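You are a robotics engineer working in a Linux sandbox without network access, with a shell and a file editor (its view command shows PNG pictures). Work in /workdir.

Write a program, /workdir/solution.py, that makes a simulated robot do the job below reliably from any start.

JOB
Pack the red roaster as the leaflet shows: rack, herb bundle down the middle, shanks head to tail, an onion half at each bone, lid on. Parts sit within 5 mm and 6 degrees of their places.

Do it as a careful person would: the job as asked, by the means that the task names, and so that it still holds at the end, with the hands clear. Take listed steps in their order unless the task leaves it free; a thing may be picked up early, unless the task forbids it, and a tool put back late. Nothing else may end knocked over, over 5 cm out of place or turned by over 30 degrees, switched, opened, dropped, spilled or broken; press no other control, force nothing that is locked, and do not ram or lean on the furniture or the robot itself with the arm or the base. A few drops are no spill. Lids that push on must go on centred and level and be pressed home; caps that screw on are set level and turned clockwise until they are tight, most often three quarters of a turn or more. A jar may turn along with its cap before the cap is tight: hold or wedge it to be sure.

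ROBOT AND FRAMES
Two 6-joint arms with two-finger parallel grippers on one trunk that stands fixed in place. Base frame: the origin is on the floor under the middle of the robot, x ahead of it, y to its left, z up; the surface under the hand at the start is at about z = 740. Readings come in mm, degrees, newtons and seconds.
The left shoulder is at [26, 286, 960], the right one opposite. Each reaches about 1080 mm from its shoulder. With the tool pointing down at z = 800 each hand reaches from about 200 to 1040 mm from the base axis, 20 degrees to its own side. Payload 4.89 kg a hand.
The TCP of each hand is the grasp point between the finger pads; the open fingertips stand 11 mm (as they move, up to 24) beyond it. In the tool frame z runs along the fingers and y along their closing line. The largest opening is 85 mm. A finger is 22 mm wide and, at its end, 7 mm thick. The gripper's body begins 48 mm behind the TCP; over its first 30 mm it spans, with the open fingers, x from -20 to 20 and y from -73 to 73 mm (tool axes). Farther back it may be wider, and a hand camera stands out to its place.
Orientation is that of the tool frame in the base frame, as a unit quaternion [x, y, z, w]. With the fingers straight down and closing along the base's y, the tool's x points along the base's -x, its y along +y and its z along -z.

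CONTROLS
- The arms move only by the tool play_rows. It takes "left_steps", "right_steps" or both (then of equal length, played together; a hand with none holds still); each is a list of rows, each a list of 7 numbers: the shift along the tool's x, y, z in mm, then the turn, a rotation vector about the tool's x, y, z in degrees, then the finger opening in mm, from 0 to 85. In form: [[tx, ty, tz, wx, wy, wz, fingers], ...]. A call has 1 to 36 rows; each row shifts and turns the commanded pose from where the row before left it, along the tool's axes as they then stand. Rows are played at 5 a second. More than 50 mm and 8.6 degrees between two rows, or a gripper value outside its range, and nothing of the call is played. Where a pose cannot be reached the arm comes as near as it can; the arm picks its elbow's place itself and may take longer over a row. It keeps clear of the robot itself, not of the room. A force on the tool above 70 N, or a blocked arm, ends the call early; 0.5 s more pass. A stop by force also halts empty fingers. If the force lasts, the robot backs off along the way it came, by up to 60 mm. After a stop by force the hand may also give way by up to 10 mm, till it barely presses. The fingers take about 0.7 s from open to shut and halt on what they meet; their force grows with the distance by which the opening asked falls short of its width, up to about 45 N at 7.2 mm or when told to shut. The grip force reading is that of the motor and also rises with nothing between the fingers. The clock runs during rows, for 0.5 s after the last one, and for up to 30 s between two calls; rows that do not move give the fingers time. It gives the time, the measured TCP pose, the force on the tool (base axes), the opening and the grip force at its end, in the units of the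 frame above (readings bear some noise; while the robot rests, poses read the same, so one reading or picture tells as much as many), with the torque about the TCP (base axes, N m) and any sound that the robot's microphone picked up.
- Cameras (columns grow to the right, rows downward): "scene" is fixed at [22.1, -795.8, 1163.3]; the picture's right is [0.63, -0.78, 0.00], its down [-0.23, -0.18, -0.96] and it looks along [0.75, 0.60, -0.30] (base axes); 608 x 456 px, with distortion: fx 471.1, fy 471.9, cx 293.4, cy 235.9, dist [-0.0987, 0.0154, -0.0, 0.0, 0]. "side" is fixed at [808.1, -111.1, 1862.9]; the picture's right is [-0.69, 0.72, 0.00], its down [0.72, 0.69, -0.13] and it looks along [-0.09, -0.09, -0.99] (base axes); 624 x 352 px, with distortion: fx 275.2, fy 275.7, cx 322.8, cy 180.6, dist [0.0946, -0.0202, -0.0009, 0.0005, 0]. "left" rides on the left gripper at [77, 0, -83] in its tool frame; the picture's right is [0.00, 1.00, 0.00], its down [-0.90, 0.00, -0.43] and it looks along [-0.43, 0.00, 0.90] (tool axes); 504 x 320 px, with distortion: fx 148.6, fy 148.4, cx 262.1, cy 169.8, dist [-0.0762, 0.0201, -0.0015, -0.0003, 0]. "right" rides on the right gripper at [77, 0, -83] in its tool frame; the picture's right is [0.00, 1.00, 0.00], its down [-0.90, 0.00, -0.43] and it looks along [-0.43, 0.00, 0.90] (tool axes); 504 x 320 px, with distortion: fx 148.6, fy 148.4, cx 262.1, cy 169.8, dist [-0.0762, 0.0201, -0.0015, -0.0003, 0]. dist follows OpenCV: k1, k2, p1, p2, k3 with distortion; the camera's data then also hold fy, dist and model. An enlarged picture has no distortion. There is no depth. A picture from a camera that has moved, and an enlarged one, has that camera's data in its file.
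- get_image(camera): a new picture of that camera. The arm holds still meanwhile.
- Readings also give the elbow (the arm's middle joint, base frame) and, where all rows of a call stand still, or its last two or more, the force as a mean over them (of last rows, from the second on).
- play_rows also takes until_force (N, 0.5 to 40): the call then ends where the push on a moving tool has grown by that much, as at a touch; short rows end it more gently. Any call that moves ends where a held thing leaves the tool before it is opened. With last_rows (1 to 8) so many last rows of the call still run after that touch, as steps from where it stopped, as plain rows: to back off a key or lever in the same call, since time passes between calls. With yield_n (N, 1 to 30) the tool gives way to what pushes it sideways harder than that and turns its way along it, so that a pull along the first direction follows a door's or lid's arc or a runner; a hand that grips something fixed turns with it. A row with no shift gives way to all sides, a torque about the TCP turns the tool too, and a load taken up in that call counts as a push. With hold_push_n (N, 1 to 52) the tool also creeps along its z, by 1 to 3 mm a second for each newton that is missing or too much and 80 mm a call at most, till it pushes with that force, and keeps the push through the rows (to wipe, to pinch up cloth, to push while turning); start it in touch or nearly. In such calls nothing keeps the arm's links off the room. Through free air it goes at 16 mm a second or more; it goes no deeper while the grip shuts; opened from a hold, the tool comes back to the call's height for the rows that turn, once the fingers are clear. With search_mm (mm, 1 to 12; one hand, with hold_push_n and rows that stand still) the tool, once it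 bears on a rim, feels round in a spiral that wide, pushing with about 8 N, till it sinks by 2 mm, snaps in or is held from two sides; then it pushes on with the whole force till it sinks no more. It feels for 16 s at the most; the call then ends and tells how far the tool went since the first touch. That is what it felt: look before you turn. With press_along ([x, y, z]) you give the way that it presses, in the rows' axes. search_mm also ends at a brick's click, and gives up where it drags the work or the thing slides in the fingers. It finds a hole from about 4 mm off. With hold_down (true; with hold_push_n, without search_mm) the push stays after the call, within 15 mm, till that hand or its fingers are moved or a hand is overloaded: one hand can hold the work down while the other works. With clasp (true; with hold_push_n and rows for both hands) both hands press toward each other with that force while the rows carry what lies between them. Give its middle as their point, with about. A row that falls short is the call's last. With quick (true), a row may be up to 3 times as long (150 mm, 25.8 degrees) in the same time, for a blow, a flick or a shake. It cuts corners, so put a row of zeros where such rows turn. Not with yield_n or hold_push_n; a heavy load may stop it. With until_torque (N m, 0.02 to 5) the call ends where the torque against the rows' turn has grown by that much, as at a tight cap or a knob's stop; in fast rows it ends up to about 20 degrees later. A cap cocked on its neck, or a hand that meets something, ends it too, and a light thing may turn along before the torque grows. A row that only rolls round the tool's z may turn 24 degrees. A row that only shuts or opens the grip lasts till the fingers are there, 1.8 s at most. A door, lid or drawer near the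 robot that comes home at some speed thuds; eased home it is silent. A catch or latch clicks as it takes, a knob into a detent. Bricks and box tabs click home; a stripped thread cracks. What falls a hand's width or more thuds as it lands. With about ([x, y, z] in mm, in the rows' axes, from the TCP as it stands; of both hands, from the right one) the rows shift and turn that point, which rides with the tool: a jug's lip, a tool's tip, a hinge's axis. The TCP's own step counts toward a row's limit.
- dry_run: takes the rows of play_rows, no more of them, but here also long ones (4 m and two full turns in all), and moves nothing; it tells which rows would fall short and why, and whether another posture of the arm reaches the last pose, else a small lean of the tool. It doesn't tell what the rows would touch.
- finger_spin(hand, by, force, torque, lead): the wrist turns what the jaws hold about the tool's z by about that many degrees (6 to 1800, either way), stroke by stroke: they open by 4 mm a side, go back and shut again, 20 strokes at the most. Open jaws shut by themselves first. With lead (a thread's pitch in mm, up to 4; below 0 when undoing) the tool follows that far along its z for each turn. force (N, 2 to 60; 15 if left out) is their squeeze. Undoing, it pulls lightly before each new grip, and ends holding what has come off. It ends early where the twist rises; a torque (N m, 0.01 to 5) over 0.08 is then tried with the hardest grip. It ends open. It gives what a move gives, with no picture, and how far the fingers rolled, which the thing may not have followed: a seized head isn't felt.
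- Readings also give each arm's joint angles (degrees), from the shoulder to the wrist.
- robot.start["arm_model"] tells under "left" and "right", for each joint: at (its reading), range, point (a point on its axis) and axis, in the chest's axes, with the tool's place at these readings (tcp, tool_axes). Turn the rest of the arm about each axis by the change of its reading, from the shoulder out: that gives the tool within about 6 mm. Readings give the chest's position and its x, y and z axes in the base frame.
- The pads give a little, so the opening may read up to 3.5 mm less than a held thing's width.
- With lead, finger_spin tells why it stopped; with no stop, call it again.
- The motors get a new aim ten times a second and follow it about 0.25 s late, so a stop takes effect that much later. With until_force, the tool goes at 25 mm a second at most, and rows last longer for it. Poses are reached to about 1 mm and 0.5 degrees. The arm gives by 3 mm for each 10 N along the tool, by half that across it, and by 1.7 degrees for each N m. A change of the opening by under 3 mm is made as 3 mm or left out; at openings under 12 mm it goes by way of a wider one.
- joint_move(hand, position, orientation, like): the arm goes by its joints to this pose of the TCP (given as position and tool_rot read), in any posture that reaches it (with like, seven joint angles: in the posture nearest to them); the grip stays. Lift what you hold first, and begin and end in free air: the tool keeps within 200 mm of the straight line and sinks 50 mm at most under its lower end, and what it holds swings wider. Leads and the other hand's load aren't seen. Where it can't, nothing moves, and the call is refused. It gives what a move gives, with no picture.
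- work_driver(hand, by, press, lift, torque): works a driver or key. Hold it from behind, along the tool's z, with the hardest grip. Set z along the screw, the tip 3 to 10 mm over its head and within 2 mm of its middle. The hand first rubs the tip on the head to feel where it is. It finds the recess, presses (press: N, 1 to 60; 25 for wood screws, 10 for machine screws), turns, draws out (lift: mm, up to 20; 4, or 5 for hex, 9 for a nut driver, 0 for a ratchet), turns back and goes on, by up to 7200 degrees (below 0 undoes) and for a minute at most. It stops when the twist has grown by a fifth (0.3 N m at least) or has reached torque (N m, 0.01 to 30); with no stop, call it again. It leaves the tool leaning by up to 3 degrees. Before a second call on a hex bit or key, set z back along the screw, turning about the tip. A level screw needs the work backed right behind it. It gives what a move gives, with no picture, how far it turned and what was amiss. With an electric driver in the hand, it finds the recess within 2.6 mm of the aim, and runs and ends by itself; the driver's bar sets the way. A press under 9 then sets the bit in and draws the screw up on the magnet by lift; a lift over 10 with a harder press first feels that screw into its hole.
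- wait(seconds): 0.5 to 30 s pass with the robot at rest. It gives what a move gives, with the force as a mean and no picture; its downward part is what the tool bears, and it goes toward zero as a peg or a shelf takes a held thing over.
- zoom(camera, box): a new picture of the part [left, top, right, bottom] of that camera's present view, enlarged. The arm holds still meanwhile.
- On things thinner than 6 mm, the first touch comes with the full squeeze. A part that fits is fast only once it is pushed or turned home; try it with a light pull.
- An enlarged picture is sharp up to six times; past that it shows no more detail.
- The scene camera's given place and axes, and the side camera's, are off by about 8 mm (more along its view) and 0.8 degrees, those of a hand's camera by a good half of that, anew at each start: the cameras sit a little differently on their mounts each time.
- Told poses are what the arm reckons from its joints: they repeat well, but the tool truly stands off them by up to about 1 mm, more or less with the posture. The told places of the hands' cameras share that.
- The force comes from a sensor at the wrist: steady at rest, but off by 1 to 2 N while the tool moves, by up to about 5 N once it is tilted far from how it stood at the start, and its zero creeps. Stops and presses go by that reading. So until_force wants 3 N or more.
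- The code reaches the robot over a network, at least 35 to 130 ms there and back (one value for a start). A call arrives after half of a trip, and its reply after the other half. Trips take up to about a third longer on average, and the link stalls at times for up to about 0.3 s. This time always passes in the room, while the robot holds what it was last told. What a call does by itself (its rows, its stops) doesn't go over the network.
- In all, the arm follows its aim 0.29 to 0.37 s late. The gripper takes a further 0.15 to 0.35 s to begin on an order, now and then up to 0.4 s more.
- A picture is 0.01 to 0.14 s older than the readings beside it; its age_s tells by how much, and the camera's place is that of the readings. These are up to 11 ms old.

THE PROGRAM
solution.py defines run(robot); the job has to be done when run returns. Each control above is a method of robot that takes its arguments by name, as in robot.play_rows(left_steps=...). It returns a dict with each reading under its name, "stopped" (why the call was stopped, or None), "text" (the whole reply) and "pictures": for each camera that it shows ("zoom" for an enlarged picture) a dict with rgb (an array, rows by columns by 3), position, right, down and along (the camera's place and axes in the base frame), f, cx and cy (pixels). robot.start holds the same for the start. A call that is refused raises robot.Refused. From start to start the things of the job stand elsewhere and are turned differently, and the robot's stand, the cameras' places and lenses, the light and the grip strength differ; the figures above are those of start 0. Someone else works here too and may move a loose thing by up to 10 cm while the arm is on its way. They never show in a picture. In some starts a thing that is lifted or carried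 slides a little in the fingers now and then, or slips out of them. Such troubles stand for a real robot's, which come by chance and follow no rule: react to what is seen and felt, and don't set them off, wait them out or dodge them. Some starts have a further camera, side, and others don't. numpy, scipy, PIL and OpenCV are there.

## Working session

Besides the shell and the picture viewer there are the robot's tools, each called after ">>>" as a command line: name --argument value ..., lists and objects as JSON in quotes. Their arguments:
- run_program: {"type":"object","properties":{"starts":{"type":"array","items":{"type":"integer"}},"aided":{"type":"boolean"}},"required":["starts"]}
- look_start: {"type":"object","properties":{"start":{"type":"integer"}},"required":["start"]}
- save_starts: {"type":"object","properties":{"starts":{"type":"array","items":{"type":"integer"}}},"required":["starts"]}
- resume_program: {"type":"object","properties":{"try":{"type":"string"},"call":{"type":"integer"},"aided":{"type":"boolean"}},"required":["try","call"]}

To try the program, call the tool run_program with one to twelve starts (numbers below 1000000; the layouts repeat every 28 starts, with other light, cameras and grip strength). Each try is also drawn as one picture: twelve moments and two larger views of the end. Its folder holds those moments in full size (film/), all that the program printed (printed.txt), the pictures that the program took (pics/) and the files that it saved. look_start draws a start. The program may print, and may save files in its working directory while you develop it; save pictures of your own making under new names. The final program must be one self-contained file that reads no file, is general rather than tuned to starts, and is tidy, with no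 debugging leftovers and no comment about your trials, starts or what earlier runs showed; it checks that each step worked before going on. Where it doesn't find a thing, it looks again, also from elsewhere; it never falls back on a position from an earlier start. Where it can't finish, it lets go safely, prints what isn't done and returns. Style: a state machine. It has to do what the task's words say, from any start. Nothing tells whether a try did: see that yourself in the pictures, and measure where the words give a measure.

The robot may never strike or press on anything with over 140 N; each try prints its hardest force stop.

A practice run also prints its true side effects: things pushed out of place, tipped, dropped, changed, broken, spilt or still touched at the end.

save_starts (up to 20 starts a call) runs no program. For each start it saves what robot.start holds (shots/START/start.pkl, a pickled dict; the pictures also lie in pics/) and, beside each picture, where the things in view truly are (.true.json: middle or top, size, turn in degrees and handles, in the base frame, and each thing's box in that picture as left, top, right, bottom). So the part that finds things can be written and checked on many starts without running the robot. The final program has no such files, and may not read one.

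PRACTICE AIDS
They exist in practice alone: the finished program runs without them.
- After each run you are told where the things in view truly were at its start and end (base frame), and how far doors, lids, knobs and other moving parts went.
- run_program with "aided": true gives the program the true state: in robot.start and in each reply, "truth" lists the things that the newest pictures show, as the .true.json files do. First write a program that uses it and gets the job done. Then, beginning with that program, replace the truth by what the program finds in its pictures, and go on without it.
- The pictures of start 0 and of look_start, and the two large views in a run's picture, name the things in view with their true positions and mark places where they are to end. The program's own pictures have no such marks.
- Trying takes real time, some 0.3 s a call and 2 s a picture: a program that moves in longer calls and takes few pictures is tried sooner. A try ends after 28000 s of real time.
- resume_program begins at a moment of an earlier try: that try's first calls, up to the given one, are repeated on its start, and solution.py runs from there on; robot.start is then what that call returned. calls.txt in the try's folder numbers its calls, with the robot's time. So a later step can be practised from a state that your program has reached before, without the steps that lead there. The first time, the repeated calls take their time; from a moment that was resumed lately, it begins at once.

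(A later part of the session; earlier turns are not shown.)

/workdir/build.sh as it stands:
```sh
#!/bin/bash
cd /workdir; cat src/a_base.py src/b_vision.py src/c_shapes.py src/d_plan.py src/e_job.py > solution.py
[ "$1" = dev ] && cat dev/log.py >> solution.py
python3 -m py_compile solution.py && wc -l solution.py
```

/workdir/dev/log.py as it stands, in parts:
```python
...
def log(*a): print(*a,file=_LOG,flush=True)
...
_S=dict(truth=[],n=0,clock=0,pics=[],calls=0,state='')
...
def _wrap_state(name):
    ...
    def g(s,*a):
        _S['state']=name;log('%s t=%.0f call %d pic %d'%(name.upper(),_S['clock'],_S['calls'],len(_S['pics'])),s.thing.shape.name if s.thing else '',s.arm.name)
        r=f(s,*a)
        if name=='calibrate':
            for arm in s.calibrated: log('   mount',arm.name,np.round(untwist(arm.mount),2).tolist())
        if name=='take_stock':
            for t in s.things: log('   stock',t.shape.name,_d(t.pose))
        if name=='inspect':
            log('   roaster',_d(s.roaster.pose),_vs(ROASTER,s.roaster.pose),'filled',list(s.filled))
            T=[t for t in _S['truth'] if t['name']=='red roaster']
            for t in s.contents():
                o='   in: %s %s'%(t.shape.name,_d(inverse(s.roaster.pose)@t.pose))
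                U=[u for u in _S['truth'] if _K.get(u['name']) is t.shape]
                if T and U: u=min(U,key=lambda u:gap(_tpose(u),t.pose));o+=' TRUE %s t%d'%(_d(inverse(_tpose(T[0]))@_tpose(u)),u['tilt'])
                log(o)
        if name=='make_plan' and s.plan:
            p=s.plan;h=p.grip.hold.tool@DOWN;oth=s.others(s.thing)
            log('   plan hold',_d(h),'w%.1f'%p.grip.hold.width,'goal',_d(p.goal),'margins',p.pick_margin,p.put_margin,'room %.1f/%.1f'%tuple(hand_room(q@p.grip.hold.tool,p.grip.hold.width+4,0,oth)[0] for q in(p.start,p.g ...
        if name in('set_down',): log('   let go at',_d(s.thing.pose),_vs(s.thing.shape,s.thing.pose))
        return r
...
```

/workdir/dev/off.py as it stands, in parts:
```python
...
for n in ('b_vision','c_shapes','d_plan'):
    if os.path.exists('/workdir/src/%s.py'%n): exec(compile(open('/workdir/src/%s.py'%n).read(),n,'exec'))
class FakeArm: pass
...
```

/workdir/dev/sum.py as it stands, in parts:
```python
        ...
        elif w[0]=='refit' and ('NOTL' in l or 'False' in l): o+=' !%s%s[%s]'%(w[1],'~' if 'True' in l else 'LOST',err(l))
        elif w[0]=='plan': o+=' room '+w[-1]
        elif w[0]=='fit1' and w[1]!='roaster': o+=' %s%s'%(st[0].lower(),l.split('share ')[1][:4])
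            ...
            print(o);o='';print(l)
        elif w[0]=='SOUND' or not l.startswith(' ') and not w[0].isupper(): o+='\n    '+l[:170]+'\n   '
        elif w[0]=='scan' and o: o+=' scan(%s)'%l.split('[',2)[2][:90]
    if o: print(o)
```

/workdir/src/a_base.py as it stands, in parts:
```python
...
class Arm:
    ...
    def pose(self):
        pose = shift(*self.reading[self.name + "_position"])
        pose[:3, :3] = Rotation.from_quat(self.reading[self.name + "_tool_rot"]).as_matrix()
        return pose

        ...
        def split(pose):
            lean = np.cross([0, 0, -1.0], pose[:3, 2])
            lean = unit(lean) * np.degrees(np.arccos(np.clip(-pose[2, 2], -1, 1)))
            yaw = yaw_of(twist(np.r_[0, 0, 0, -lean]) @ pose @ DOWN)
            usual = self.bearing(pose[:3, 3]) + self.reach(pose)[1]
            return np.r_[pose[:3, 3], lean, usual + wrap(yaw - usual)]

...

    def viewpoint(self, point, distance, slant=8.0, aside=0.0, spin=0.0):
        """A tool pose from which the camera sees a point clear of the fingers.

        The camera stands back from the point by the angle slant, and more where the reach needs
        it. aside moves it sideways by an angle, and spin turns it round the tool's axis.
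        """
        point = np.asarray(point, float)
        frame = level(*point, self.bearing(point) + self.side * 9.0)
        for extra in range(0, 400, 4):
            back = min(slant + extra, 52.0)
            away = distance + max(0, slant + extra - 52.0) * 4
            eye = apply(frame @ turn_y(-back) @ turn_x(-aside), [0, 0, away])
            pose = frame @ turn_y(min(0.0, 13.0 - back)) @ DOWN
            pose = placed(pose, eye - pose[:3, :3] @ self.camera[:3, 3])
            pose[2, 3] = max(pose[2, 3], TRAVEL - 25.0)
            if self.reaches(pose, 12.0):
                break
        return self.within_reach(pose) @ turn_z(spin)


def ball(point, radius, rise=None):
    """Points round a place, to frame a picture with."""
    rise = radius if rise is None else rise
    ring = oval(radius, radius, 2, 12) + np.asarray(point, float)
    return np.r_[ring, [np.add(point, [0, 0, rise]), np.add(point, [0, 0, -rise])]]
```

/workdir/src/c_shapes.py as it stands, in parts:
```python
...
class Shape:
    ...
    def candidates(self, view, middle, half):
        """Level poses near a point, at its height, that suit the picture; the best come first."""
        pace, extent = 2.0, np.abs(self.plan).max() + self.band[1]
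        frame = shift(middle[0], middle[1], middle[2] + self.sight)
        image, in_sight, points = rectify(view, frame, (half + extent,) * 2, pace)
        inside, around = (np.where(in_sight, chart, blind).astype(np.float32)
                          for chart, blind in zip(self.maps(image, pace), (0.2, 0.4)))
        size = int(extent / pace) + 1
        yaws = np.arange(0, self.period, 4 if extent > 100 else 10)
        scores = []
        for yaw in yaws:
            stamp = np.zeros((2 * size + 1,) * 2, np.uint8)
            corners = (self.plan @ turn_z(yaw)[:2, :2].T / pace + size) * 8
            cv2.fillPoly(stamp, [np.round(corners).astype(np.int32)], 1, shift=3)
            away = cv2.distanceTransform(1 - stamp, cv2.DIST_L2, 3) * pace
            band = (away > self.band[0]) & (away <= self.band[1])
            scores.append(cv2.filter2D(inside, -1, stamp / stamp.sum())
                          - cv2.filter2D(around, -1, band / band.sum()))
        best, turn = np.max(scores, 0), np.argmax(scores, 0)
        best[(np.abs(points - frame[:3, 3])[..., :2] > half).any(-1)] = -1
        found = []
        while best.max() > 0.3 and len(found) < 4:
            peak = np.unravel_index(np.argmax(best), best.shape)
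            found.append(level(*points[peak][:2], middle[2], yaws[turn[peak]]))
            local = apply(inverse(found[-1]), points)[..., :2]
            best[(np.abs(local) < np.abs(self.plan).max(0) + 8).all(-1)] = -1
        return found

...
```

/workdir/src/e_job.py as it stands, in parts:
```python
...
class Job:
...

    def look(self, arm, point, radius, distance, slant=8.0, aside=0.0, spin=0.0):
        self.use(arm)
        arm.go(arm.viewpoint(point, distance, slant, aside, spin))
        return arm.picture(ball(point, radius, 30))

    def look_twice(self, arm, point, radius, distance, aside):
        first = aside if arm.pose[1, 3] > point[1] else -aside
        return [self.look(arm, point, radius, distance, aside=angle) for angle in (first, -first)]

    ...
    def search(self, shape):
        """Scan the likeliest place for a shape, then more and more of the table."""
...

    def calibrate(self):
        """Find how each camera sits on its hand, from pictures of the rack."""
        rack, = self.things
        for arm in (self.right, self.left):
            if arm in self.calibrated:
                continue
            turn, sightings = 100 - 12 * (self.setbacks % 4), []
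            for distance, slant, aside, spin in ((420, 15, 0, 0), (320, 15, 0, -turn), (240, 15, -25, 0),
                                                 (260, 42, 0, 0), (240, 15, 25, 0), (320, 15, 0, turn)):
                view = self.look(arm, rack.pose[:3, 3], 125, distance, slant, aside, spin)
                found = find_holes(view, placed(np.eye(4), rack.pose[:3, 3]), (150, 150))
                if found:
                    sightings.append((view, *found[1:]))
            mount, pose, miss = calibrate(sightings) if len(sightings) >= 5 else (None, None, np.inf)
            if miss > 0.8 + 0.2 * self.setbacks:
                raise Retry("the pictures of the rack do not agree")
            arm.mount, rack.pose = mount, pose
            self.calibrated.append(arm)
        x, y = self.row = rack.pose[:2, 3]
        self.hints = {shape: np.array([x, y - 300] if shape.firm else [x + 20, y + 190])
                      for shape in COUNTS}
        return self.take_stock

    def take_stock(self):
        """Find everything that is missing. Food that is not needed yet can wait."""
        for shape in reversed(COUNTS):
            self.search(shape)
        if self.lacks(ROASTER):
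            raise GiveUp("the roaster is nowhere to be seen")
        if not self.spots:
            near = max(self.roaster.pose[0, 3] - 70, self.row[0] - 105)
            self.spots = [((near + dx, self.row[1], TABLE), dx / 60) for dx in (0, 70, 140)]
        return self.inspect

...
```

```bash
cd /workdir && python3 - <<'E'
def sub(f,a,b,n=1):
    s=open(f).read();assert s.count(a)==n,(f,a,s.count(a));open(f,'w').write(s.replace(a,b))
A,B,C,D,E=['src/%s.py'%n for n in('a_base','b_vision','c_shapes','d_plan','e_job')]
old=open('src_v1/a_base.py').read();new=open(A).read()
cut=lambda s,a,b:s[s.index(a):s.index(b)]
open(A,'w').write(new.replace(cut(new,'    def viewpoint','def ball'),cut(old,'    def viewpoint','def ball')))
old=open('src_v1/e_job.py').read();new=open(E).read()
new=new.replace(cut(new,'    def calibrate','    def take_stock'),cut(old,'    def calibrate','    def take_stock'))
new=new.replace(cut(new,'    def look(','    def look_twice'),cut(old,'    def look(','    def look_twice'))
open(E,'w').write(new)
sub('dev/log.py',"""        snd=[l""","""        if r['stopped'] and 'left the tool' in r['stopped'] and _S.get('lift'): log('    SLIP after %.1fs moved'%(r['clock']-_S['lift'][0]),np.subtract(r[a+'_position'],_S['lift'][1]),_S['state'])
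        snd=[l""")
sub('dev/log.py',"""        r=f(s,*a)
        if name=='calibrate'""","""        if name=='carry': _S['lift']=(_S['clock'],s.arm.pose[:3,3])
        r=f(s,*a)
        if name=='calibrate'""")
sub('dev/sum.py',"w[0]=='SOUND' or","w[0] in('SOUND','SLIP') or")
sub('dev/sum.py',"o+='\\n    '+l[:170]+'\\n   '","o+=' <'+re.sub(r'stopped in row \\d+ \\(\\w+ hand\\): |; the commanded.*|Setback: ','',l.strip())[:90]+'>'")
sub('dev/sum.py',"elif w[0]=='plan': o+=' room '+w[-1]","elif w[0]=='plan': o+=' x%s room %s'%(w[2].split(',')[0][1:],w[-1])\n        elif w[0][0]=='#' and st=='GRASP': fo=re.search(r' f ([\\d.]+)',l).group(1)\n        elif l.startswith('CARRY'): o+=' f'+fo")
E
./build.sh dev; python3 dev/t15.py 0 2 5 14 20 21 25 | cut -c1-900
```

```text
1711 solution.py
0: R r[x-79 z40 t0/0 s-16/5 c12/12.0] H l[x-16 z21 t12/12 s-83/35 c12/12.0] r[x-0 z19 t0/0 s-14/5 c12/12.0] S r[x4 z15 t13/13 s-22/7 c12/1.0] S r[x4 z15 t13/13 s153/4 c12/1.0] O r[x-3 z23 t5/5 s-5/53 c12/1.7] O l[x0 z13 t0/0 s2/32 c12/12.0] r[x-3 z23 t5/5 s-4/57 c12/1.7] L r[x-0 z57 t0/0 s22/5 c12/12.0] 6s
2: R r[x-79 z40 t0/0 s-15/-1 c12/12.0] H l[x-0 z19 t0/0 s-12/31 c12/12.0] r[x-0 z19 t0/0 s-18/-1 c12/12.0] S r[x4 z15 t13/13 s-23/1 c12/1.0] S l[x-14 z4 t19/34 s-27/-22 c12/12.0] r[x-14 z9 t13/16 s102/-25 c12/12.0] r[x7 z16 t13/13 s167/-2 c12/1.5] O r[x-3 z23 t5/5 s5/48 c12/1.7] O r[x-3 z23 t5/5 s2/-129 c12/1.7] L r[x-0 z57 t0/0 s17/-1 c12/12.0] 10s
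5: R r[x-79 z40 t0/0 s-17/-10 c12/12.0] H l[x-15 z19 t10/10 s28/19 c12/12.0] r[x-0 z19 t0/0 s-27/-12 c12/12.0] S r[x4 z15 t13/13 s-51/-11 c12/1.0] S l[x-24 z9 t0/0 s0/17 c12/12.0] r[x7 z16 t13/13 s-31/-12 c12/1.5] O l[x-0 z13 t0/0 s-2/18 c12/12.0] r[x-3 z23 t5/5 s3/38 c12/1.7] O l[x0 z13 t0/0 s-2/18 c12/12.0] r[x-3 z23 t5/5 s3/39 c12/1.7] L r[x-0 z57 t0/0 s6/-12 c12/12.0] 8s
14: R r[x-79 z40 t0/0 s-13/-8 c12/12.0] H l[x-0 z23 t21/21 s90/14 c12/12.0] r[x-0 z19 t0/0 s-23/-7 c12/12.0] S r[x4 z15 t13/13 s-32/-7 c12/1.0] S r[x-14 z9 t13/13 s-37/-20 c12/12.0] r[x7 z16 t13/13 s160/-8 c12/1.5] O l[x-0 z13 t0/0 s-1/20 c12/12.0] r[x-3 z23 t5/5 s-3/42 c12/1.7] O l[x0 z13 t0/0 s3/20 c12/12.0] r[x-3 z23 t5/5 s-3/44 c12/1.7] L r[x-0 z57 t0/0 s11/-7 c12/12.0] 9s
20: R r[x-79 z40 t0/0 s-22/-2 c12/12.0] H l[x-34 z20 t30/30 s10/20 c12/12.0] r[x-0 z19 t0/0 s-21/-2 c12/12.0] S r[x-14 z9 t13/13 s-25/-19 c12/12.0] r[x7 z16 t13/13 s-18/-1 c12/1.5] S l[x-24 z9 t0/0 s-84/18 c12/12.0] r[x-24 z9 t0/0 s-21/-21 c12/12.0] r[x-24 z9 t0/0 s-21/-21 c12/12.0] r[x-24 z9 t0/0 s-21/-21 c12/12.0] r[x-24 z9 t0/0 s-21/-21 c12/12.0] O l[x-2 z13 t5/5 s0/19 c12/12.0] r[x-3 z23 t5/5 s-31/49 c12/1.7] O l[x0 z13 t0/0 s-0/18 c12/12.0] r[x-1 z23 t11/11 s-2/47 c12/2.2] L r[x-0 z57 t0/0 s12/-2 c12/12.0] 12s
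21: R r[x-79 z40 t0/0 s-26/-16 c12/12.0] H l[x-0 z19 t0/0 s-75/19 c12/12.0] r[x-0 z19 t0/0 s-28/-14 c12/12.0] S r[x4 z15 t13/13 s-38/-14 c12/1.0] S r[x-10 z-1 t22/39 s-4/-61 c12/10.5] r[x-14 z12 t19/28 s119/-39 c12/12.0] r[x7 z16 t13/13 s155/-15 c12/1.5] O r[x-1 z23 t11/11 s4/35 c12/2.2] O l[x0 z13 t0/0 s-1/19 c12/12.0] r[x-3 z23 t5/5 s2/36 c12/1.7] L r[x-0 z57 t0/0 s20/-14 c12/12.0] 8s
25: R r[x-79 z40 t0/0 s-26/-13 c12/12.0] H l[x-7 z21 t20/20 s-27/18 c12/12.0] r[x-0 z19 t0/0 s-25/-12 c12/12.0] S r[x4 z15 t13/13 s-29/-12 c12/1.0] S l[x-14 z10 t0/0 s-14/17 c12/12.0] r[x7 z16 t13/13 s159/-13 c12/1.5] O l[x-0 z13 t0/0 s-0/17 c12/12.0] r[x-3 z23 t5/5 s-5/37 c12/1.7] O l[x-0 z13 t0/0 s2/17 c12/12.0] r[x-3 z23 t5/5 s-4/38 c12/1.7] L r[x-0 z57 t0/0 s4/-12 c12/12.0] 7s
```

```bash
cd /workdir && python3 - <<'E'
def sub(f,a,b,n=1):
    s=open(f).read();assert s.count(a)==n,(f,a,s.count(a));open(f,'w').write(s.replace(a,b))
A,B,C,D,E=['src/%s.py'%n for n in('a_base','b_vision','c_shapes','d_plan','e_job')]
sub(C,'''        found = []
        for along, lean, pitch, depth, yaw in itertools.product(
                (-24, -14, 4, 7, 10, 13), np.linspace(-25, 25, 9), (0, -12, 12, -25, 25), (4, 8),
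                (0, 180)):''','''        thick = itertools.product((-24, -14), (0, -12, 12, -25, 25), (4, 8))
        taper = itertools.product((4, 7, 10, 13, 16), (0, -5, 5, -10, 10, -16, 16), (4,))
        found = []
        for (along, pitch, depth), lean, yaw in itertools.product(
                (*thick, *taper), np.linspace(-25, 25, 9), (0, 180)):''')
E
./build.sh dev; python3 dev/t15.py 20 7 4 15 26 | cut -c1-900
```

```text
1712 solution.py
20: R r[x-79 z40 t0/0 s-22/-2 c12/12.0] H l[x-34 z20 t30/30 s10/20 c12/12.0] r[x-0 z19 t0/0 s-21/-2 c12/12.0] S r[x5 z16 t13/13 s-26/-2 c12/1.1] S l[x-24 z9 t0/0 s-84/18 c12/12.0] r[x16 z16 t13/13 s-26/-3 c12/2.4] O l[x-2 z13 t5/5 s0/19 c12/12.0] r[x-3 z23 t5/5 s-31/49 c12/1.7] O l[x0 z13 t0/0 s-0/18 c12/12.0] r[x-1 z23 t11/11 s-2/47 c12/2.2] L r[x-0 z57 t0/0 s12/-2 c12/12.0] 6s
7: R r[x-79 z40 t0/0 s-22/-2 c12/12.0] H l[x-0 z21 t14/14 s65/15 c12/12.0] r[x-0 z19 t0/0 s-22/-2 c12/12.0] S r[x5 z16 t13/13 s-31/-2 c12/1.1] S l[x-14 z10 t0/0 s1/19 c12/12.0] r[x7 z16 t13/13 s161/-3 c12/1.5] O l[x0 z13 t0/0 s4/19 c12/12.0] r[x-3 z23 t5/5 s-2/47 c12/1.7] O l[x0 z13 t0/0 s3/19 c12/12.0] r[x-3 z23 t5/5 s-2/49 c12/1.7] L r[x-0 z57 t0/0 s7/-2 c12/12.0] 7s
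4: R r[x-79 z40 t0/0 s-22/-2 c12/12.0] H l[x-34 z20 t30/30 s1/26 c12/12.0] r[x-0 z19 t0/0 s-16/-2 c12/12.0] S r[x4 z15 t13/13 s-22/-1 c12/1.0] S r[x4 z15 t13/13 s153/-3 c12/1.0] O l[x-2 z13 t5/5 s4/25 c12/12.0] r[x-3 z23 t5/5 s4/47 c12/1.7] O l[x-0 z13 t0/0 s-1/24 c12/12.0] r[x-3 z23 t5/5 s4/50 c12/1.7] L r[x-0 z57 t0/0 s18/-2 c12/12.0] 6s
15: R r[x-79 z40 t0/0 s-20/-10 c12/12.0] H l[x-4 z23 t17/17 s56/15 c12/12.0] r[x-0 z19 t0/0 s-25/-9 c12/12.0] S l[x-14 z10 t0/0 s4/17 c9/12.0] r[x7 z16 t13/13 s-22/-9 c12/1.5] S l[x-14 z10 t0/0 s-2/17 c12/12.0] r[x7 z16 t13/13 s158/-10 c12/1.5] O l[x-2 z13 t5/5 s3/17 c12/12.0] r[x-3 z23 t5/5 s-5/40 c12/1.7] O l[x0 z13 t0/0 s-2/16 c12/12.0] r[x-3 z23 t5/5 s-5/42 c12/1.7] L r[x-0 z57 t0/0 s2/-9 c12/12.0] 8s
26: R r[x-79 z40 t0/0 s-21/-4 c12/12.0] H l[x-16 z23 t17/17 s53/23 c12/12.0] r[x-0 z19 t0/0 s-20/-4 c12/12.0] S r[x4 z15 t13/13 s-24/-3 c12/1.0] S l[x-14 z10 t0/0 s38/24 c12/12.0] r[x7 z16 t13/13 s164/-5 c12/1.5] O l[x-2 z13 t5/5 s1/24 c12/12.0] r[x-3 z23 t5/5 s0/45 c12/1.7] O l[x-0 z13 t0/0 s-4/23 c12/12.0] r[x-3 z23 t5/5 s0/48 c12/1.7] L r[x-0 z57 t0/0 s8/-4 c12/12.0] 7s
```

>>> run_program --starts '[30,61,64,76,77,81]' --aided true

```text
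start 30: the program ran to its end; ended at 613 s after 298 calls; force stops 0; side effects: none; picture: runs/021_start30/film.png
truly, at the start (base frame, mm): red roaster middle [718.0, -278.0, 784.0], turned -90.0 degrees; roasting rack middle [669.0, -90.0, 771.0], turned -89.0 degrees; seared lamb shank middle [685.0, 231.0, 762.0], turned 155.0 degrees; red onion half middle [775.0, 140.0, 766.0], turned -88.0 degrees; seared lamb shank middle [656.0, 57.0, 778.0], turned 2.0 degrees; red onion half middle [759.0, 44.0, 766.0], turned -91.0 degrees; herb bundle middle [914.0, 136.0, 761.0], turned -112.0 degrees; red roaster lid middle [754.0, -501.0, 770.0], turned -91.0 degrees; white prep board middle [746.0, 100.0, 746.0], turned -88.0 degrees
truly, at the end (base frame, mm): red roaster middle [718.0, -278.0, 784.0], turned -90.0 degrees; roasting rack middle [717.0, -279.0, 775.0], turned -90.0 degrees; seared lamb shank middle [747.0, -320.0, 779.0], turned -179.0 degrees; red onion half middle [648.0, -317.0, 767.0], turned 114.0 degrees; seared lamb shank middle [689.0, -237.0, 779.0], turned 0.0 degrees; red onion half middle [787.0, -240.0, 767.0], turned -63.0 degrees; herb bundle middle [716.0, -279.0, 762.0], turned -90.0 degrees; red roaster lid middle [718.0, -279.0, 850.0], turned -89.0 degrees
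Setback: the rack has moved
The rack is not where it was.
The roaster is packed.

start 61: the program ran to its end; ended at 798 s after 373 calls; force stops 0; side effects: none; picture: runs/021_start61/film.png
truly, at the start (base frame, mm): red roaster middle [788.0, -135.0, 784.0], turned -90.0 degrees; roasting rack middle [724.0, 67.0, 771.0], turned 98.0 degrees; seared lamb shank middle [678.0, 317.0, 778.0], turned -177.0 degrees; red onion half middle [876.0, 319.0, 766.0], turned 40.0 degrees; seared lamb shank middle [675.0, 212.0, 778.0], turned -16.0 degrees; red onion half middle [889.0, 159.0, 760.0], turned 169.0 degrees; herb bundle middle [983.0, 187.0, 749.0], turned -69.0 degrees; red roaster lid middle [779.0, -339.0, 770.0], turned -88.0 degrees; white prep board middle [785.0, 255.0, 746.0], turned -89.0 degrees
truly, at the end (base frame, mm): red roaster middle [788.0, -135.0, 784.0], turned -90.0 degrees; roasting rack middle [789.0, -134.0, 775.0], turned 90.0 degrees; seared lamb shank middle [815.0, -178.0, 779.0], turned 179.0 degrees; red onion half middle [718.0, -173.0, 767.0], turned 36.0 degrees; seared lamb shank middle [761.0, -93.0, 779.0], turned -1.0 degrees; red onion half middle [858.0, -98.0, 767.0], turned -108.0 degrees; herb bundle middle [788.0, -135.0, 762.0], turned -91.0 degrees; red roaster lid middle [788.0, -135.0, 850.0], turned -90.0 degrees
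Setback: the fingers did not get to the herb bundle
Setback: the fingers did not get to the herb bundle
Setback: the fingers have not closed on the herb bundle as they should
Setback: the onion half has left the hand
The roaster is packed.

start 64: the program ran to its end; ended at 766 s after 368 calls; force stops 0; side effects: none; picture: runs/021_start64/film.png
truly, at the start (base frame, mm): red roaster middle [753.0, -274.0, 784.0], turned -92.0 degrees; roasting rack middle [805.0, -65.0, 771.0], turned -92.0 degrees; seared lamb shank middle [653.0, 221.0, 762.0], turned -7.0 degrees; red onion half middle [802.0, 170.0, 766.0], turned -165.0 degrees; seared lamb shank middle [693.0, 64.0, 778.0], turned 0.0 degrees; red onion half middle [815.0, 64.0, 766.0], turned -90.0 degrees; herb bundle middle [941.0, 150.0, 761.0], turned -135.0 degrees; red roaster lid middle [761.0, -482.0, 770.0], turned -90.0 degrees; white prep board middle [785.0, 103.0, 746.0], turned -90.0 degrees
truly, at the end (base frame, mm): red roaster middle [753.0, -274.0, 784.0], turned -92.0 degrees; roasting rack middle [753.0, -274.0, 775.0], turned -92.0 degrees; seared lamb shank middle [780.0, -317.0, 779.0], turned 179.0 degrees; red onion half middle [682.0, -310.0, 767.0], turned 20.0 degrees; seared lamb shank middle [726.0, -231.0, 779.0], turned -2.0 degrees; red onion half middle [823.0, -239.0, 767.0], turned -63.0 degrees; herb bundle middle [753.0, -274.0, 762.0], turned -92.0 degrees; red roaster lid middle [753.0, -275.0, 850.0], turned -92.0 degrees
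Setback: stopped in row 3 (right hand): the held thing left the tool; the commanded pose is now the measured one
Setback: stopped in row 3 (right hand): the held thing left the tool; the commanded pose is now the measured one
Setback: stopped in row 3 (right hand): the held thing left the tool; the commanded pose is now the measured one
Setback: stopped in row 3 (right hand): the held thing left the tool; the commanded pose is now the measured one
Setback: stopped in row 3 (right hand): the held thing left the tool; the commanded pose is now the measured one
The roaster is packed.

start 76: the program ran to its end; ended at 680 s after 328 calls; force stops 0; side effects: none; picture: runs/021_start76/film.png
truly, at the start (base frame, mm): red roaster middle [897.0, -180.0, 784.0], turned -85.0 degrees; roasting rack middle [885.0, 25.0, 771.0], turned -90.0 degrees; seared lamb shank middle [811.0, 278.0, 778.0], turned 94.0 degrees; red onion half middle [924.0, 247.0, 766.0], turned 87.0 degrees; seared lamb shank middle [819.0, 153.0, 778.0], turned 2.0 degrees; red onion half middle [941.0, 157.0, 766.0], turned -88.0 degrees; herb bundle middle [1075.0, 249.0, 761.0], turned 142.0 degrees; red roaster lid middle [870.0, -409.0, 770.0], turned -87.0 degrees; white prep board middle [910.0, 195.0, 746.0], turned -88.0 degrees
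truly, at the end (base frame, mm): red roaster middle [897.0, -180.0, 784.0], turned -85.0 degrees; roasting rack middle [894.0, -180.0, 775.0], turned -85.0 degrees; seared lamb shank middle [928.0, -220.0, 779.0], turned -176.0 degrees; red onion half middle [963.0, -136.0, 767.0], turned 90.0 degrees; seared lamb shank middle [864.0, -141.0, 779.0], turned 6.0 degrees; red onion half middle [828.0, -223.0, 767.0], turned -42.0 degrees; herb bundle middle [897.0, -181.0, 762.0], turned 95.0 degrees; red roaster lid middle [897.0, -181.0, 850.0], turned -85.0 degrees
Setback: the rack has left the hand
Setback: the herb bundle has left the hand
Setback: stopped in row 5 (left hand): the held thing left the tool; the commanded pose is now the measured one
Setback: the onion half has left the hand
The roaster is packed.

start 77: the program ran to its end; ended at 688 s after 319 calls; force stops 0; side effects: none; picture: runs/021_start77/film.png
truly, at the start (base frame, mm): red roaster middle [761.0, -120.0, 784.0], turned -91.0 degrees; roasting rack middle [760.0, 67.0, 771.0], turned -88.0 degrees; seared lamb shank middle [563.0, 362.0, 761.0], turned -134.0 degrees; red onion half middle [783.0, 326.0, 766.0], turned 32.0 degrees; seared lamb shank middle [642.0, 220.0, 778.0], turned -2.0 degrees; red onion half middle [764.0, 216.0, 766.0], turned -92.0 degrees; herb bundle middle [930.0, 231.0, 749.0], turned -169.0 degrees; red roaster lid middle [707.0, -380.0, 770.0], turned 102.0 degrees; white prep board middle [736.0, 256.0, 746.0], turned -92.0 degrees
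truly, at the end (base frame, mm): red roaster middle [761.0, -120.0, 784.0], turned -91.0 degrees; roasting rack middle [762.0, -120.0, 775.0], turned -91.0 degrees; seared lamb shank middle [788.0, -163.0, 779.0], turned 180.0 degrees; red onion half middle [691.0, -156.0, 767.0], turned 18.0 degrees; seared lamb shank middle [734.0, -77.0, 779.0], turned 0.0 degrees; red onion half middle [832.0, -83.0, 767.0], turned -79.0 degrees; herb bundle middle [761.0, -121.0, 762.0], turned -91.0 degrees; red roaster lid middle [762.0, -120.0, 850.0], turned 89.0 degrees
Setback: the fingers did not get to the herb bundle
The roaster is packed.

start 81: the program ran to its end; ended at 894 s after 434 calls; force stops 0; side effects: none; picture: runs/021_start81/film.png
truly, at the start (base frame, mm): red roaster middle [857.0, -127.0, 784.0], turned -91.0 degrees; roasting rack middle [831.0, 60.0, 771.0], turned -90.0 degrees; seared lamb shank middle [727.0, 309.0, 778.0], turned -12.0 degrees; red onion half middle [846.0, 288.0, 766.0], turned 102.0 degrees; seared lamb shank middle [745.0, 205.0, 778.0], turned 3.0 degrees; red onion half middle [922.0, 246.0, 766.0], turned -173.0 degrees; herb bundle middle [1022.0, 234.0, 757.0], turned -119.0 degrees; red roaster lid middle [835.0, -337.0, 770.0], turned -90.0 degrees
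truly, at the end (base frame, mm): red roaster middle [857.0, -127.0, 784.0], turned -91.0 degrees; roasting rack middle [857.0, -126.0, 775.0], turned -91.0 degrees; seared lamb shank middle [881.0, -169.0, 779.0], turned 179.0 degrees; red onion half middle [928.0, -91.0, 767.0], turned 88.0 degrees; seared lamb shank middle [829.0, -84.0, 779.0], turned -2.0 degrees; red onion half middle [787.0, -165.0, 767.0], turned -178.0 degrees; herb bundle middle [854.0, -128.0, 762.0], turned -92.0 degrees; red roaster lid middle [857.0, -126.0, 850.0], turned -91.0 degrees
Setback: stopped in row 7 (left hand): the held thing left the tool; the commanded pose is now the measured one
Setback: stopped in row 5 (right hand): the held thing left the tool; the commanded pose is now the measured one
Setback: the shank has moved
The shank is not where it was.
Setback: the onion half has left the hand
The roaster is packed.
```

```bash
cd /workdir; python3 dev/sum.py runs/021_* | cut -c1-250
```

```text
== runs/021_start30
 =0
c45 p21 rack m[ -0.0,-0.1,0.0 y-0.4 t0] x-79.0 room 12.0/12.0 R g0.37 <the rack has moved> =0
c59 p26 rack m[LOST  -94.0,1.9,0.0 y-0.4 t0] <The rack is not where it was.> scan('rack ERR(-0.7,-1.5,1.4 y0.2 t0)']) =0
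c71 p32 rack m[ -0.3,-0.9,0.0 y0.3 t0] x-79.0 room 12.0/12.0 R g1.00 f29.6 c1.00 h0.8 =1
c94 p38 herb m[ 1.4,1.3,-0.0 y0.2 t0] x-0.0 room 12.0/12.0 L g0.96 f15.2 c0.98 h-1.7
c114 p42 herb m[ 0.4,-0.2,0.0 y0.0 t0] x-0.0 room 12.0/12.0 R g0.94 f16.4 c0.83 h-0.3 =2
c139 p49 shank m[ -0.2,-1.0,0.0 y0.6 t0] x4.0 room 12.0/1.3 R g0.95 f18.1 c0.89 h-0.4 =3
c164 p56 shank m[~ 0.3,0.9,0.6 y0.0 t81] x4.0 room 12.0/9.2 R g0.70 f18.7 c0.87 h1.3
c184 p60 shank m[~ 0.5,0.6,1.5 y-0.8 t35] x-27.4 room 12.0/12.0 R g0.96 f18.2 c0.86 h4.0
c204 p64 shank m[ -0.2,0.4,0.0 y0.6 t0] x7.0 room 12.0/1.1 R g0.96 f17.8 c0.77 h0.2 =4
c228 p71 onion m[ 0.2,0.7,0.0 y0.0 t0] x-2.6 room 12.0/1.7 R g0.77 f25.5 c0.75 h-0.4 =5
c252 p78 onion m[ -0.2,-0.0,0.0 y0.0 t0] x-2.6 room 12.0/1.7 R g0.82 f26.1 c0.90 h-0.1 =6
c276 p85 lid m[ -0.1,-0.3,0.0 y-0.1 t0] x-0.0 room 12.0/12.0 R g1.00 f32.8 h-0.1 =7 <The roaster is packed.>
END t=613 real 650 setbacks 1 transfers 12 pics 91
== runs/021_start61
 =0
c45 p21 rack m[ 0.5,-0.9,0.0 y-0.6 t0] x-79.0 room 12.0/12.0 R g1.00 f34.7 c1.00 h0.4 =1
c68 p27 herb m[ -0.9,0.7,-0.0 y0.5 t0] x-15.4 room 12.0/12.0 L g0.92 <the fingers did not get to the herb bundle> =1
c85 p32 herb m[ -0.7,0.3,0.0 y0.6 t0] x-15.4 room 12.0/12.0 L g0.93 <the fingers did not get to the herb bundle> =1
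c102 p37 herb m[ -1.0,0.4,-0.0 y0.7 t0] x8.2 room 12.0/12.0 L g0.94 f12.6 c0.98 h0.3
c122 p41 herb m[ 0.6,-1.2,0.0 y0.1 t0] x-0.0 room 12.0/12.0 R g0.95 <the fingers have not closed on the herb bundle as they should> =1
c139 p46 herb m[ -18.2,7.3,0.0 y0.4 t0] x12.0 room 12.0/12.0 R g0.59 f14.7 c0.57 h-0.2 =1
c163 p53 herb x-0.0 room 12.0/12.0 R g0.94 f14.8 c0.89 h0.1 =2
c183 p58 shank m[ -0.7,-0.3,0.0 y-0.1 t0] x4.0 room 12.0/1.2 R g0.98 f17.2 c0.88 h-0.2 =3
c208 p65 shank m[ -0.6,0.7,0.0 y0.3 t0] x-24.0 room 12.0/12.0 L g0.91 f19.9 c0.90 h-0.1
c229 p69 shank m[ 0.2,-0.5,0.0 y-0.4 t0] x7.0 room 12.0/1.0 R g0.88 f21.3 c0.75 h-0.3 =4
c255 p76 onion m[~ -1.1,0.2,-1.1 y0.0 t17] x-1.6 room 12.0/12.0 L g0.68 f22.6 c0.87 h3.0
c275 p80 onion m[ 0.6,-1.0,0.0 y0.0 t0] x-2.6 room 12.0/1.7 R g0.80 f21.9 c0.79 h0.1 =5
c300 p87 onion m[ -1.5,0.1,-0.0 y0.0 t0] x-0.0 room 12.0/12.0 L g0.87 f22.4 c0.82 <SLIP after 11.3s moved [-156.4 -252.1   61.5] set_down> <the onion half has left the hand> scan('onion half ERR(0.1,-0.9,0.8 y0.0 t0)']) =5
c327 p95 onion m[ 0.4,-0.8,0.0 y0.0 t0] x-2.6 room 12.0/1.7 R g1.00 f15.8 c0.77 h-0.4 =6
c351 p102 lid m[ 0.2,-1.6,-0.0 y0.0 t0] x-0.0 room 12.0/12.0 R g0.99 f37.7 h-0.0 =7 <The roaster is packed.>
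END t=798 real 823 setbacks 4 transfers 15 pics 108
== runs/021_start64
 =0
c37 p17 rack m[ -0.6,-0.5,0.0 y0.1 t0] x-79.0 room 12.0/12.0 R g1.00 f42.1 c1.00 h-0.8 =1
c60 p23 herb m[ -0.7,-0.5,0.0 y0.2 t0] x-3.4 room 12.0/12.0 L g0.92 f17.5 c0.84 h-2.7
c80 p27 herb m[ -0.2,0.4,-0.0 y0.2 t1] x-0.0 room 12.0/12.0 R g0.92 f16.0 c0.85 h-0.2 =2
c105 p34 shank m[ -0.6,-0.5,0.0 y0.1 t0] x7.0 room 12.0/1.4 R g0.92 f20.2 c0.86 h-0.2 =3
c129 p41 shank m[~ -0.7,-2.6,3.2 y-3.4 t110] x12.8 room 12.0/12.0 R g0.46 f24.0 c0.87 h0.9
c148 p45 shank m[~ -0.4,-0.7,0.6 y0.6 t62] x-24.0 room 12.0/12.0 R g0.98 f19.9 c0.98 h-0.9
c168 p49 shank m[ -0.3,1.5,0.0 y0.6 t0] x4.0 room 12.0/1.1 R g0.86 f20.7 c0.69 h-0.5 =4
c193 p56 onion m[ -0.3,0.8,0.0 y0.0 t0] x-2.6 room 12.0/1.7 R g0.79 f21.3 c0.80 h0.1 =5
c217 p63 onion m[ -0.4,0.9,0.0 y0.0 t0] x-1.1 room 12.0/2.2 R g0.90 f26.9 <SLIP after 1.2s moved [-0.2 -0.1 42. ] carry> <the held thing left the tool> scan('onion half ERR(-0.7,-0.4,-1.2 y0.0 t0)']) =5
c238 p70 onion m[ -0.7,0.5,-0.0 y0.0 t0] x-1.1 room 12.0/2.2 R g0.87 f24.9 <SLIP after 1.4s moved [-0.1 -0.1 39. ] carry> <the held thing left the tool> scan('onion half ERR(-0.1,-0.8,-0.4 y0.0 t0)']) =5
c259 p77 onion m[ 0.2,0.2,-0.0 y0.0 t0] x-1.1 room 12.0/2.2 R g0.88 f25.4 <SLIP after 1.1s moved [-0.1  0.  42.6] carry> <the held thing left the tool> scan('onion half ERR(-0.4,-0.8,0.6 y0.0 t0)']) =5
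c280 p84 onion m[ 0.0,0.4,0.0 y0.0 t0] x-1.1 room 12.0/2.2 R g0.88 f21.4 <SLIP after 1.2s moved [-0.7 -0.5 42.8] carry> <the held thing left the tool> scan('onion half ERR(-0.5,-0.6,-0.2 y0.0 t0)']) =5
c301 p91 onion m[ -0.3,0.3,0.0 y0.0 t0] x-1.1 room 12.0/2.2 R g0.87 f22.0 <SLIP after 1.0s moved [-0.5 -0.2 40.2] carry> <the held thing left the tool> scan('onion half ERR(-0.3,-0.9,-0.5 y0.0 t0)']) =5
c322 p98 onion m[ -0.6,-0.1,0.0 y0.0 t0] x-1.1 room 12.0/2.2 R g0.87 f26.0 c0.80 h3.1 =6
c346 p105 lid m[ -0.6,-0.2,-0.0 y0.0 t0] x-0.0 room 12.0/12.0 R g0.97 f45.0 h0.2 =7 <The roaster is packed.>
END t=766 real 819 setbacks 5 transfers 15 pics 111
== runs/021_start76
 =0
c37 p17 rack m[ 0.3,0.3,0.0 y-0.2 t0] x-79.0 room 12.0/12.0 R g0.60 f18.3 c0.27 <the rack has left the hand> scan('rack ERR(0.3,-0.8,-1.4 y-0.1 t0)']) =1
c62 p25 herb m[ 0.5,-0.6,-0.0 y-0.3 t0] x-33.7 room 12.0/12.0 L g0.95 f11.9 c0.52 <SLIP after 11.0s moved [-263.6 -206.3   64.8] set_down> <SOUND ['heard: thud']> <the herb bundle has left the hand> scan('herb bundle ERR(0.5,-0.5,-2.1 y-0.2 t60)']) =
c89 p33 herb m[ -0.2,0.2,-0.0 y-0.2 t60] x-0.0 room 12.0/12.0 R g0.95 f9.0 c0.87 h-0.1 =2
c113 p40 shank m[ 0.3,0.3,0.0 y-0.6 t0] x5.4 room 12.0/1.4 R g0.88 f19.7 c0.90 h-0.4 =3
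c139 p47 shank m[ 1.9,-0.5,-0.0 y0.3 t0] x-24.0 room 12.0/12.0 L g0.93 f19.5 <SLIP after 1.5s moved [-0.4 -0.1 74. ] carry> <the held thing left the tool> scan('shank ERR(2.5,-0.4,-2.4 y0.2 t0)']) =3
c164 p54 shank m[ 2.7,-0.3,-0.0 y0.5 t0] x-24.0 room 12.0/12.0 L g0.95 f19.9 c0.92 h-0.0
c186 p58 shank m[ 1.0,1.6,0.0 y0.2 t0] x8.6 room 12.0/0.7 R g0.87 f20.3 c0.71 h-0.2 =4
c214 p65 onion m[ 1.3,-0.4,0.0 y0.0 t0] x-1.6 room 12.0/12.0 L g0.83 f12.4 c0.85 h-0.2
c234 p69 onion m[ -0.3,0.7,0.0 y0.0 t0] x-2.6 room 12.0/1.7 R g1.00 f12.0 c0.78 <SLIP after 14.0s moved [   3.5 -248.1   50.3] set_down> <the onion half has left the hand> scan('onion half ERR(0.7,-0.4,-1.9 y0.0 t0)']) =5
c261 p78 onion m[ 1.1,-0.7,0.0 y0.0 t0] x-0.0 room 12.0/12.0 L g0.86 f11.8 c0.80 h0.2
c281 p82 onion m[ 0.6,0.7,0.0 y0.0 t0] x-1.1 room 12.0/2.2 R g0.78 f16.1 c0.84 h-0.2 =6
c306 p89 lid m[ -0.6,0.1,-0.0 y-0.3 t0] x-0.0 room 12.0/12.0 R g0.99 f20.8 h3.7 =7 <The roaster is packed.>
END t=680 real 733 setbacks 4 transfers 12 pics 95
== runs/021_start77
 =0
c53 p25 rack m[ -0.3,-0.0,-0.0 y0.2 t0] x-79.0 room 12.0/12.0 R g0.70 f40.0 c0.53 h0.1 =1
c76 p31 herb m[ -0.6,1.3,0.0 y-0.6 t60] x-0.0 room 12.0/12.0 L g0.95 <the fingers did not get to the herb bundle> =1
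c93 p36 herb m[ -0.8,1.4,-0.0 y-0.5 t60] x12.0 room 12.0/12.0 L g0.94 f14.6 c0.94 h-3.3
c113 p40 herb m[ -0.8,0.1,-0.0 y-0.3 t60] x-0.0 room 12.0/12.0 R g0.92 f14.7 c0.80 h-0.5 =2
c138 p47 shank m[ -0.4,-0.5,0.0 y-0.1 t0] x4.0 room 12.0/1.2 R g0.99 f19.9 c0.87 h-0.1 =3
c163 p54 shank m[~ -1.0,1.5,-0.3 y0.3 t103] x-27.4 room 12.0/12.0 L g0.84 f23.2 c0.92 h1.0
c183 p58 shank m[~ -1.2,0.8,1.0 y-0.4 t53] x-24.0 room 12.0/12.0 R g0.92 f19.9 c0.92 h2.5
c204 p62 shank m[ -0.5,0.7,0.0 y-0.1 t0] x7.0 room 12.0/1.3 R g0.96 f21.1 c0.69 h-0.1 =4
c228 p69 onion m[ -0.3,-0.0,0.0 y0.0 t0] x-1.1 room 12.0/2.2 R g0.83 f29.4 c0.79 h0.1 =5
c252 p76 onion m[ -0.0,2.0,0.0 y0.0 t0] x0.0 room 12.0/12.0 L g0.82 f26.1 c0.83 h0.3
c272 p80 onion m[ 0.3,-0.0,0.0 y0.0 t0] x-2.6 room 12.0/1.7 R g1.00 f21.2 c0.66 h0.1 =6
c297 p87 lid m[ -0.7,-0.3,0.0 y-0.3 t0] x-0.0 room 12.0/12.0 R g0.91 f44.0 h-0.2 =7 <The roaster is packed.>
END t=688 real 742 setbacks 1 transfers 12 pics 93
== runs/021_start81
 =0
c37 p17 rack m[ 0.7,2.1,-0.0 y-0.8 t0] x-79.0 room 12.0/12.0 R g0.74 f30.3 c0.00 h0.2 =1
c60 p23 herb m[~ 0.2,-0.4,-0.5 y-1.2 t15] x-12.2 room 12.0/12.0 L g0.95 f16.2 <SLIP after 4.3s moved [-142.8 -105.7  130.2] carry> <SOUND ['heard: thud']> <the held thing left the tool> scan('herb bundle ERR(-0.4,-1.3,-2.5 y-0.2 t118)']) =1
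c81 p30 herb m[ -0.4,-0.4,-0.0 y-0.3 t118] x-0.0 room 12.0/12.0 L g0.96 f12.9 c0.92 h-3.9
c101 p34 herb m[ 1.4,2.4,-0.0 y-1.0 t118] x-0.0 room 12.0/12.0 R g0.93 f13.6 <SLIP after 3.6s moved [  40.4 -107.2  142. ] carry> <SOUND ['heard: thud']> <the held thing left the tool> scan('herb bundle ERR(1.5,1.5,-1.7 y-0.0 t2)']) =1
c121 p41 herb m[ 0.6,2.1,-0.0 y-0.5 t2] x-0.0 room 1.7/12.0 R g0.92 f14.4 c0.86 h-4.1 =1
c145 p48 herb x-0.0 room 12.0/12.0 R g0.92 f11.2 c0.88 h-1.3 =1
c165 p53 herb x-0.0 room 12.0/12.0 R g0.94 f13.9 c0.87 h-2.4 =2
c185 p58 shank m[ 0.2,2.9,0.0 y-0.8 t0] x7.0 room 12.0/1.4 R g0.10 <the shank has moved> =2
c199 p63 shank m[LOST  -56.8,-27.1,0.0 y-2.8 t0] <The shank is not where it was.> scan('shank ERR(0.9,0.5,1.0 y0.4 t0)']) =2
c211 p69 shank m[ -0.3,-1.3,0.0 y0.2 t0] x-14.0 room 12.0/12.0 L g0.95 f20.5 c0.95 h0.3
c231 p73 shank m[ 1.1,1.5,0.0 y-0.6 t0] x7.0 room 12.0/1.4 R g0.95 f19.9 c0.88 h1.8 =2
c256 p80 shank x16.0 room 1.2/2.4 R g0.82 f16.9 c0.87 h-0.0 =3
c277 p85 shank m[ -0.9,-1.8,0.0 y0.3 t0] x-14.0 room 12.0/12.0 L g0.97 f20.5 c0.86 h-3.6
c297 p89 shank m[ 0.7,2.8,0.0 y0.2 t0] x13.0 room 12.0/1.7 R g0.87 f20.8 c0.74 h-3.5 =4
c322 p96 onion m[ -1.0,-1.0,-0.0 y0.0 t0] x0.0 room 12.0/12.0 L g0.83 f32.6 c0.83 h0.1
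c342 p100 onion m[ 1.4,2.6,0.0 y0.0 t0] x-2.6 room 12.0/1.5 R g0.98 f19.2 c0.76 <SLIP after 8.8s moved [  -2.9 -224.1  100. ] set_down> <the onion half has left the hand> scan('onion half ERR(1.4,1.9,-1.7 y0.0 t0)']) =5
c367 p109 onion m[ -0.1,-0.5,0.0 y0.0 t0] x0.0 room 12.0/12.0 L g0.84 f31.8 c0.82 h-0.1
c387 p113 onion m[ 1.5,2.9,0.0 y0.0 t0] x-1.1 room 12.0/2.2 R g0.80 f32.9 c0.87 h2.5 =6
c412 p120 lid m[ 1.5,1.5,-0.0 y-0.8 t0] x-0.0 room 12.0/12.0 R g0.99 f33.5 h-0.1 =7 <The roaster is packed.>
END t=894 real 964 setbacks 4 transfers 19 pics 126
```

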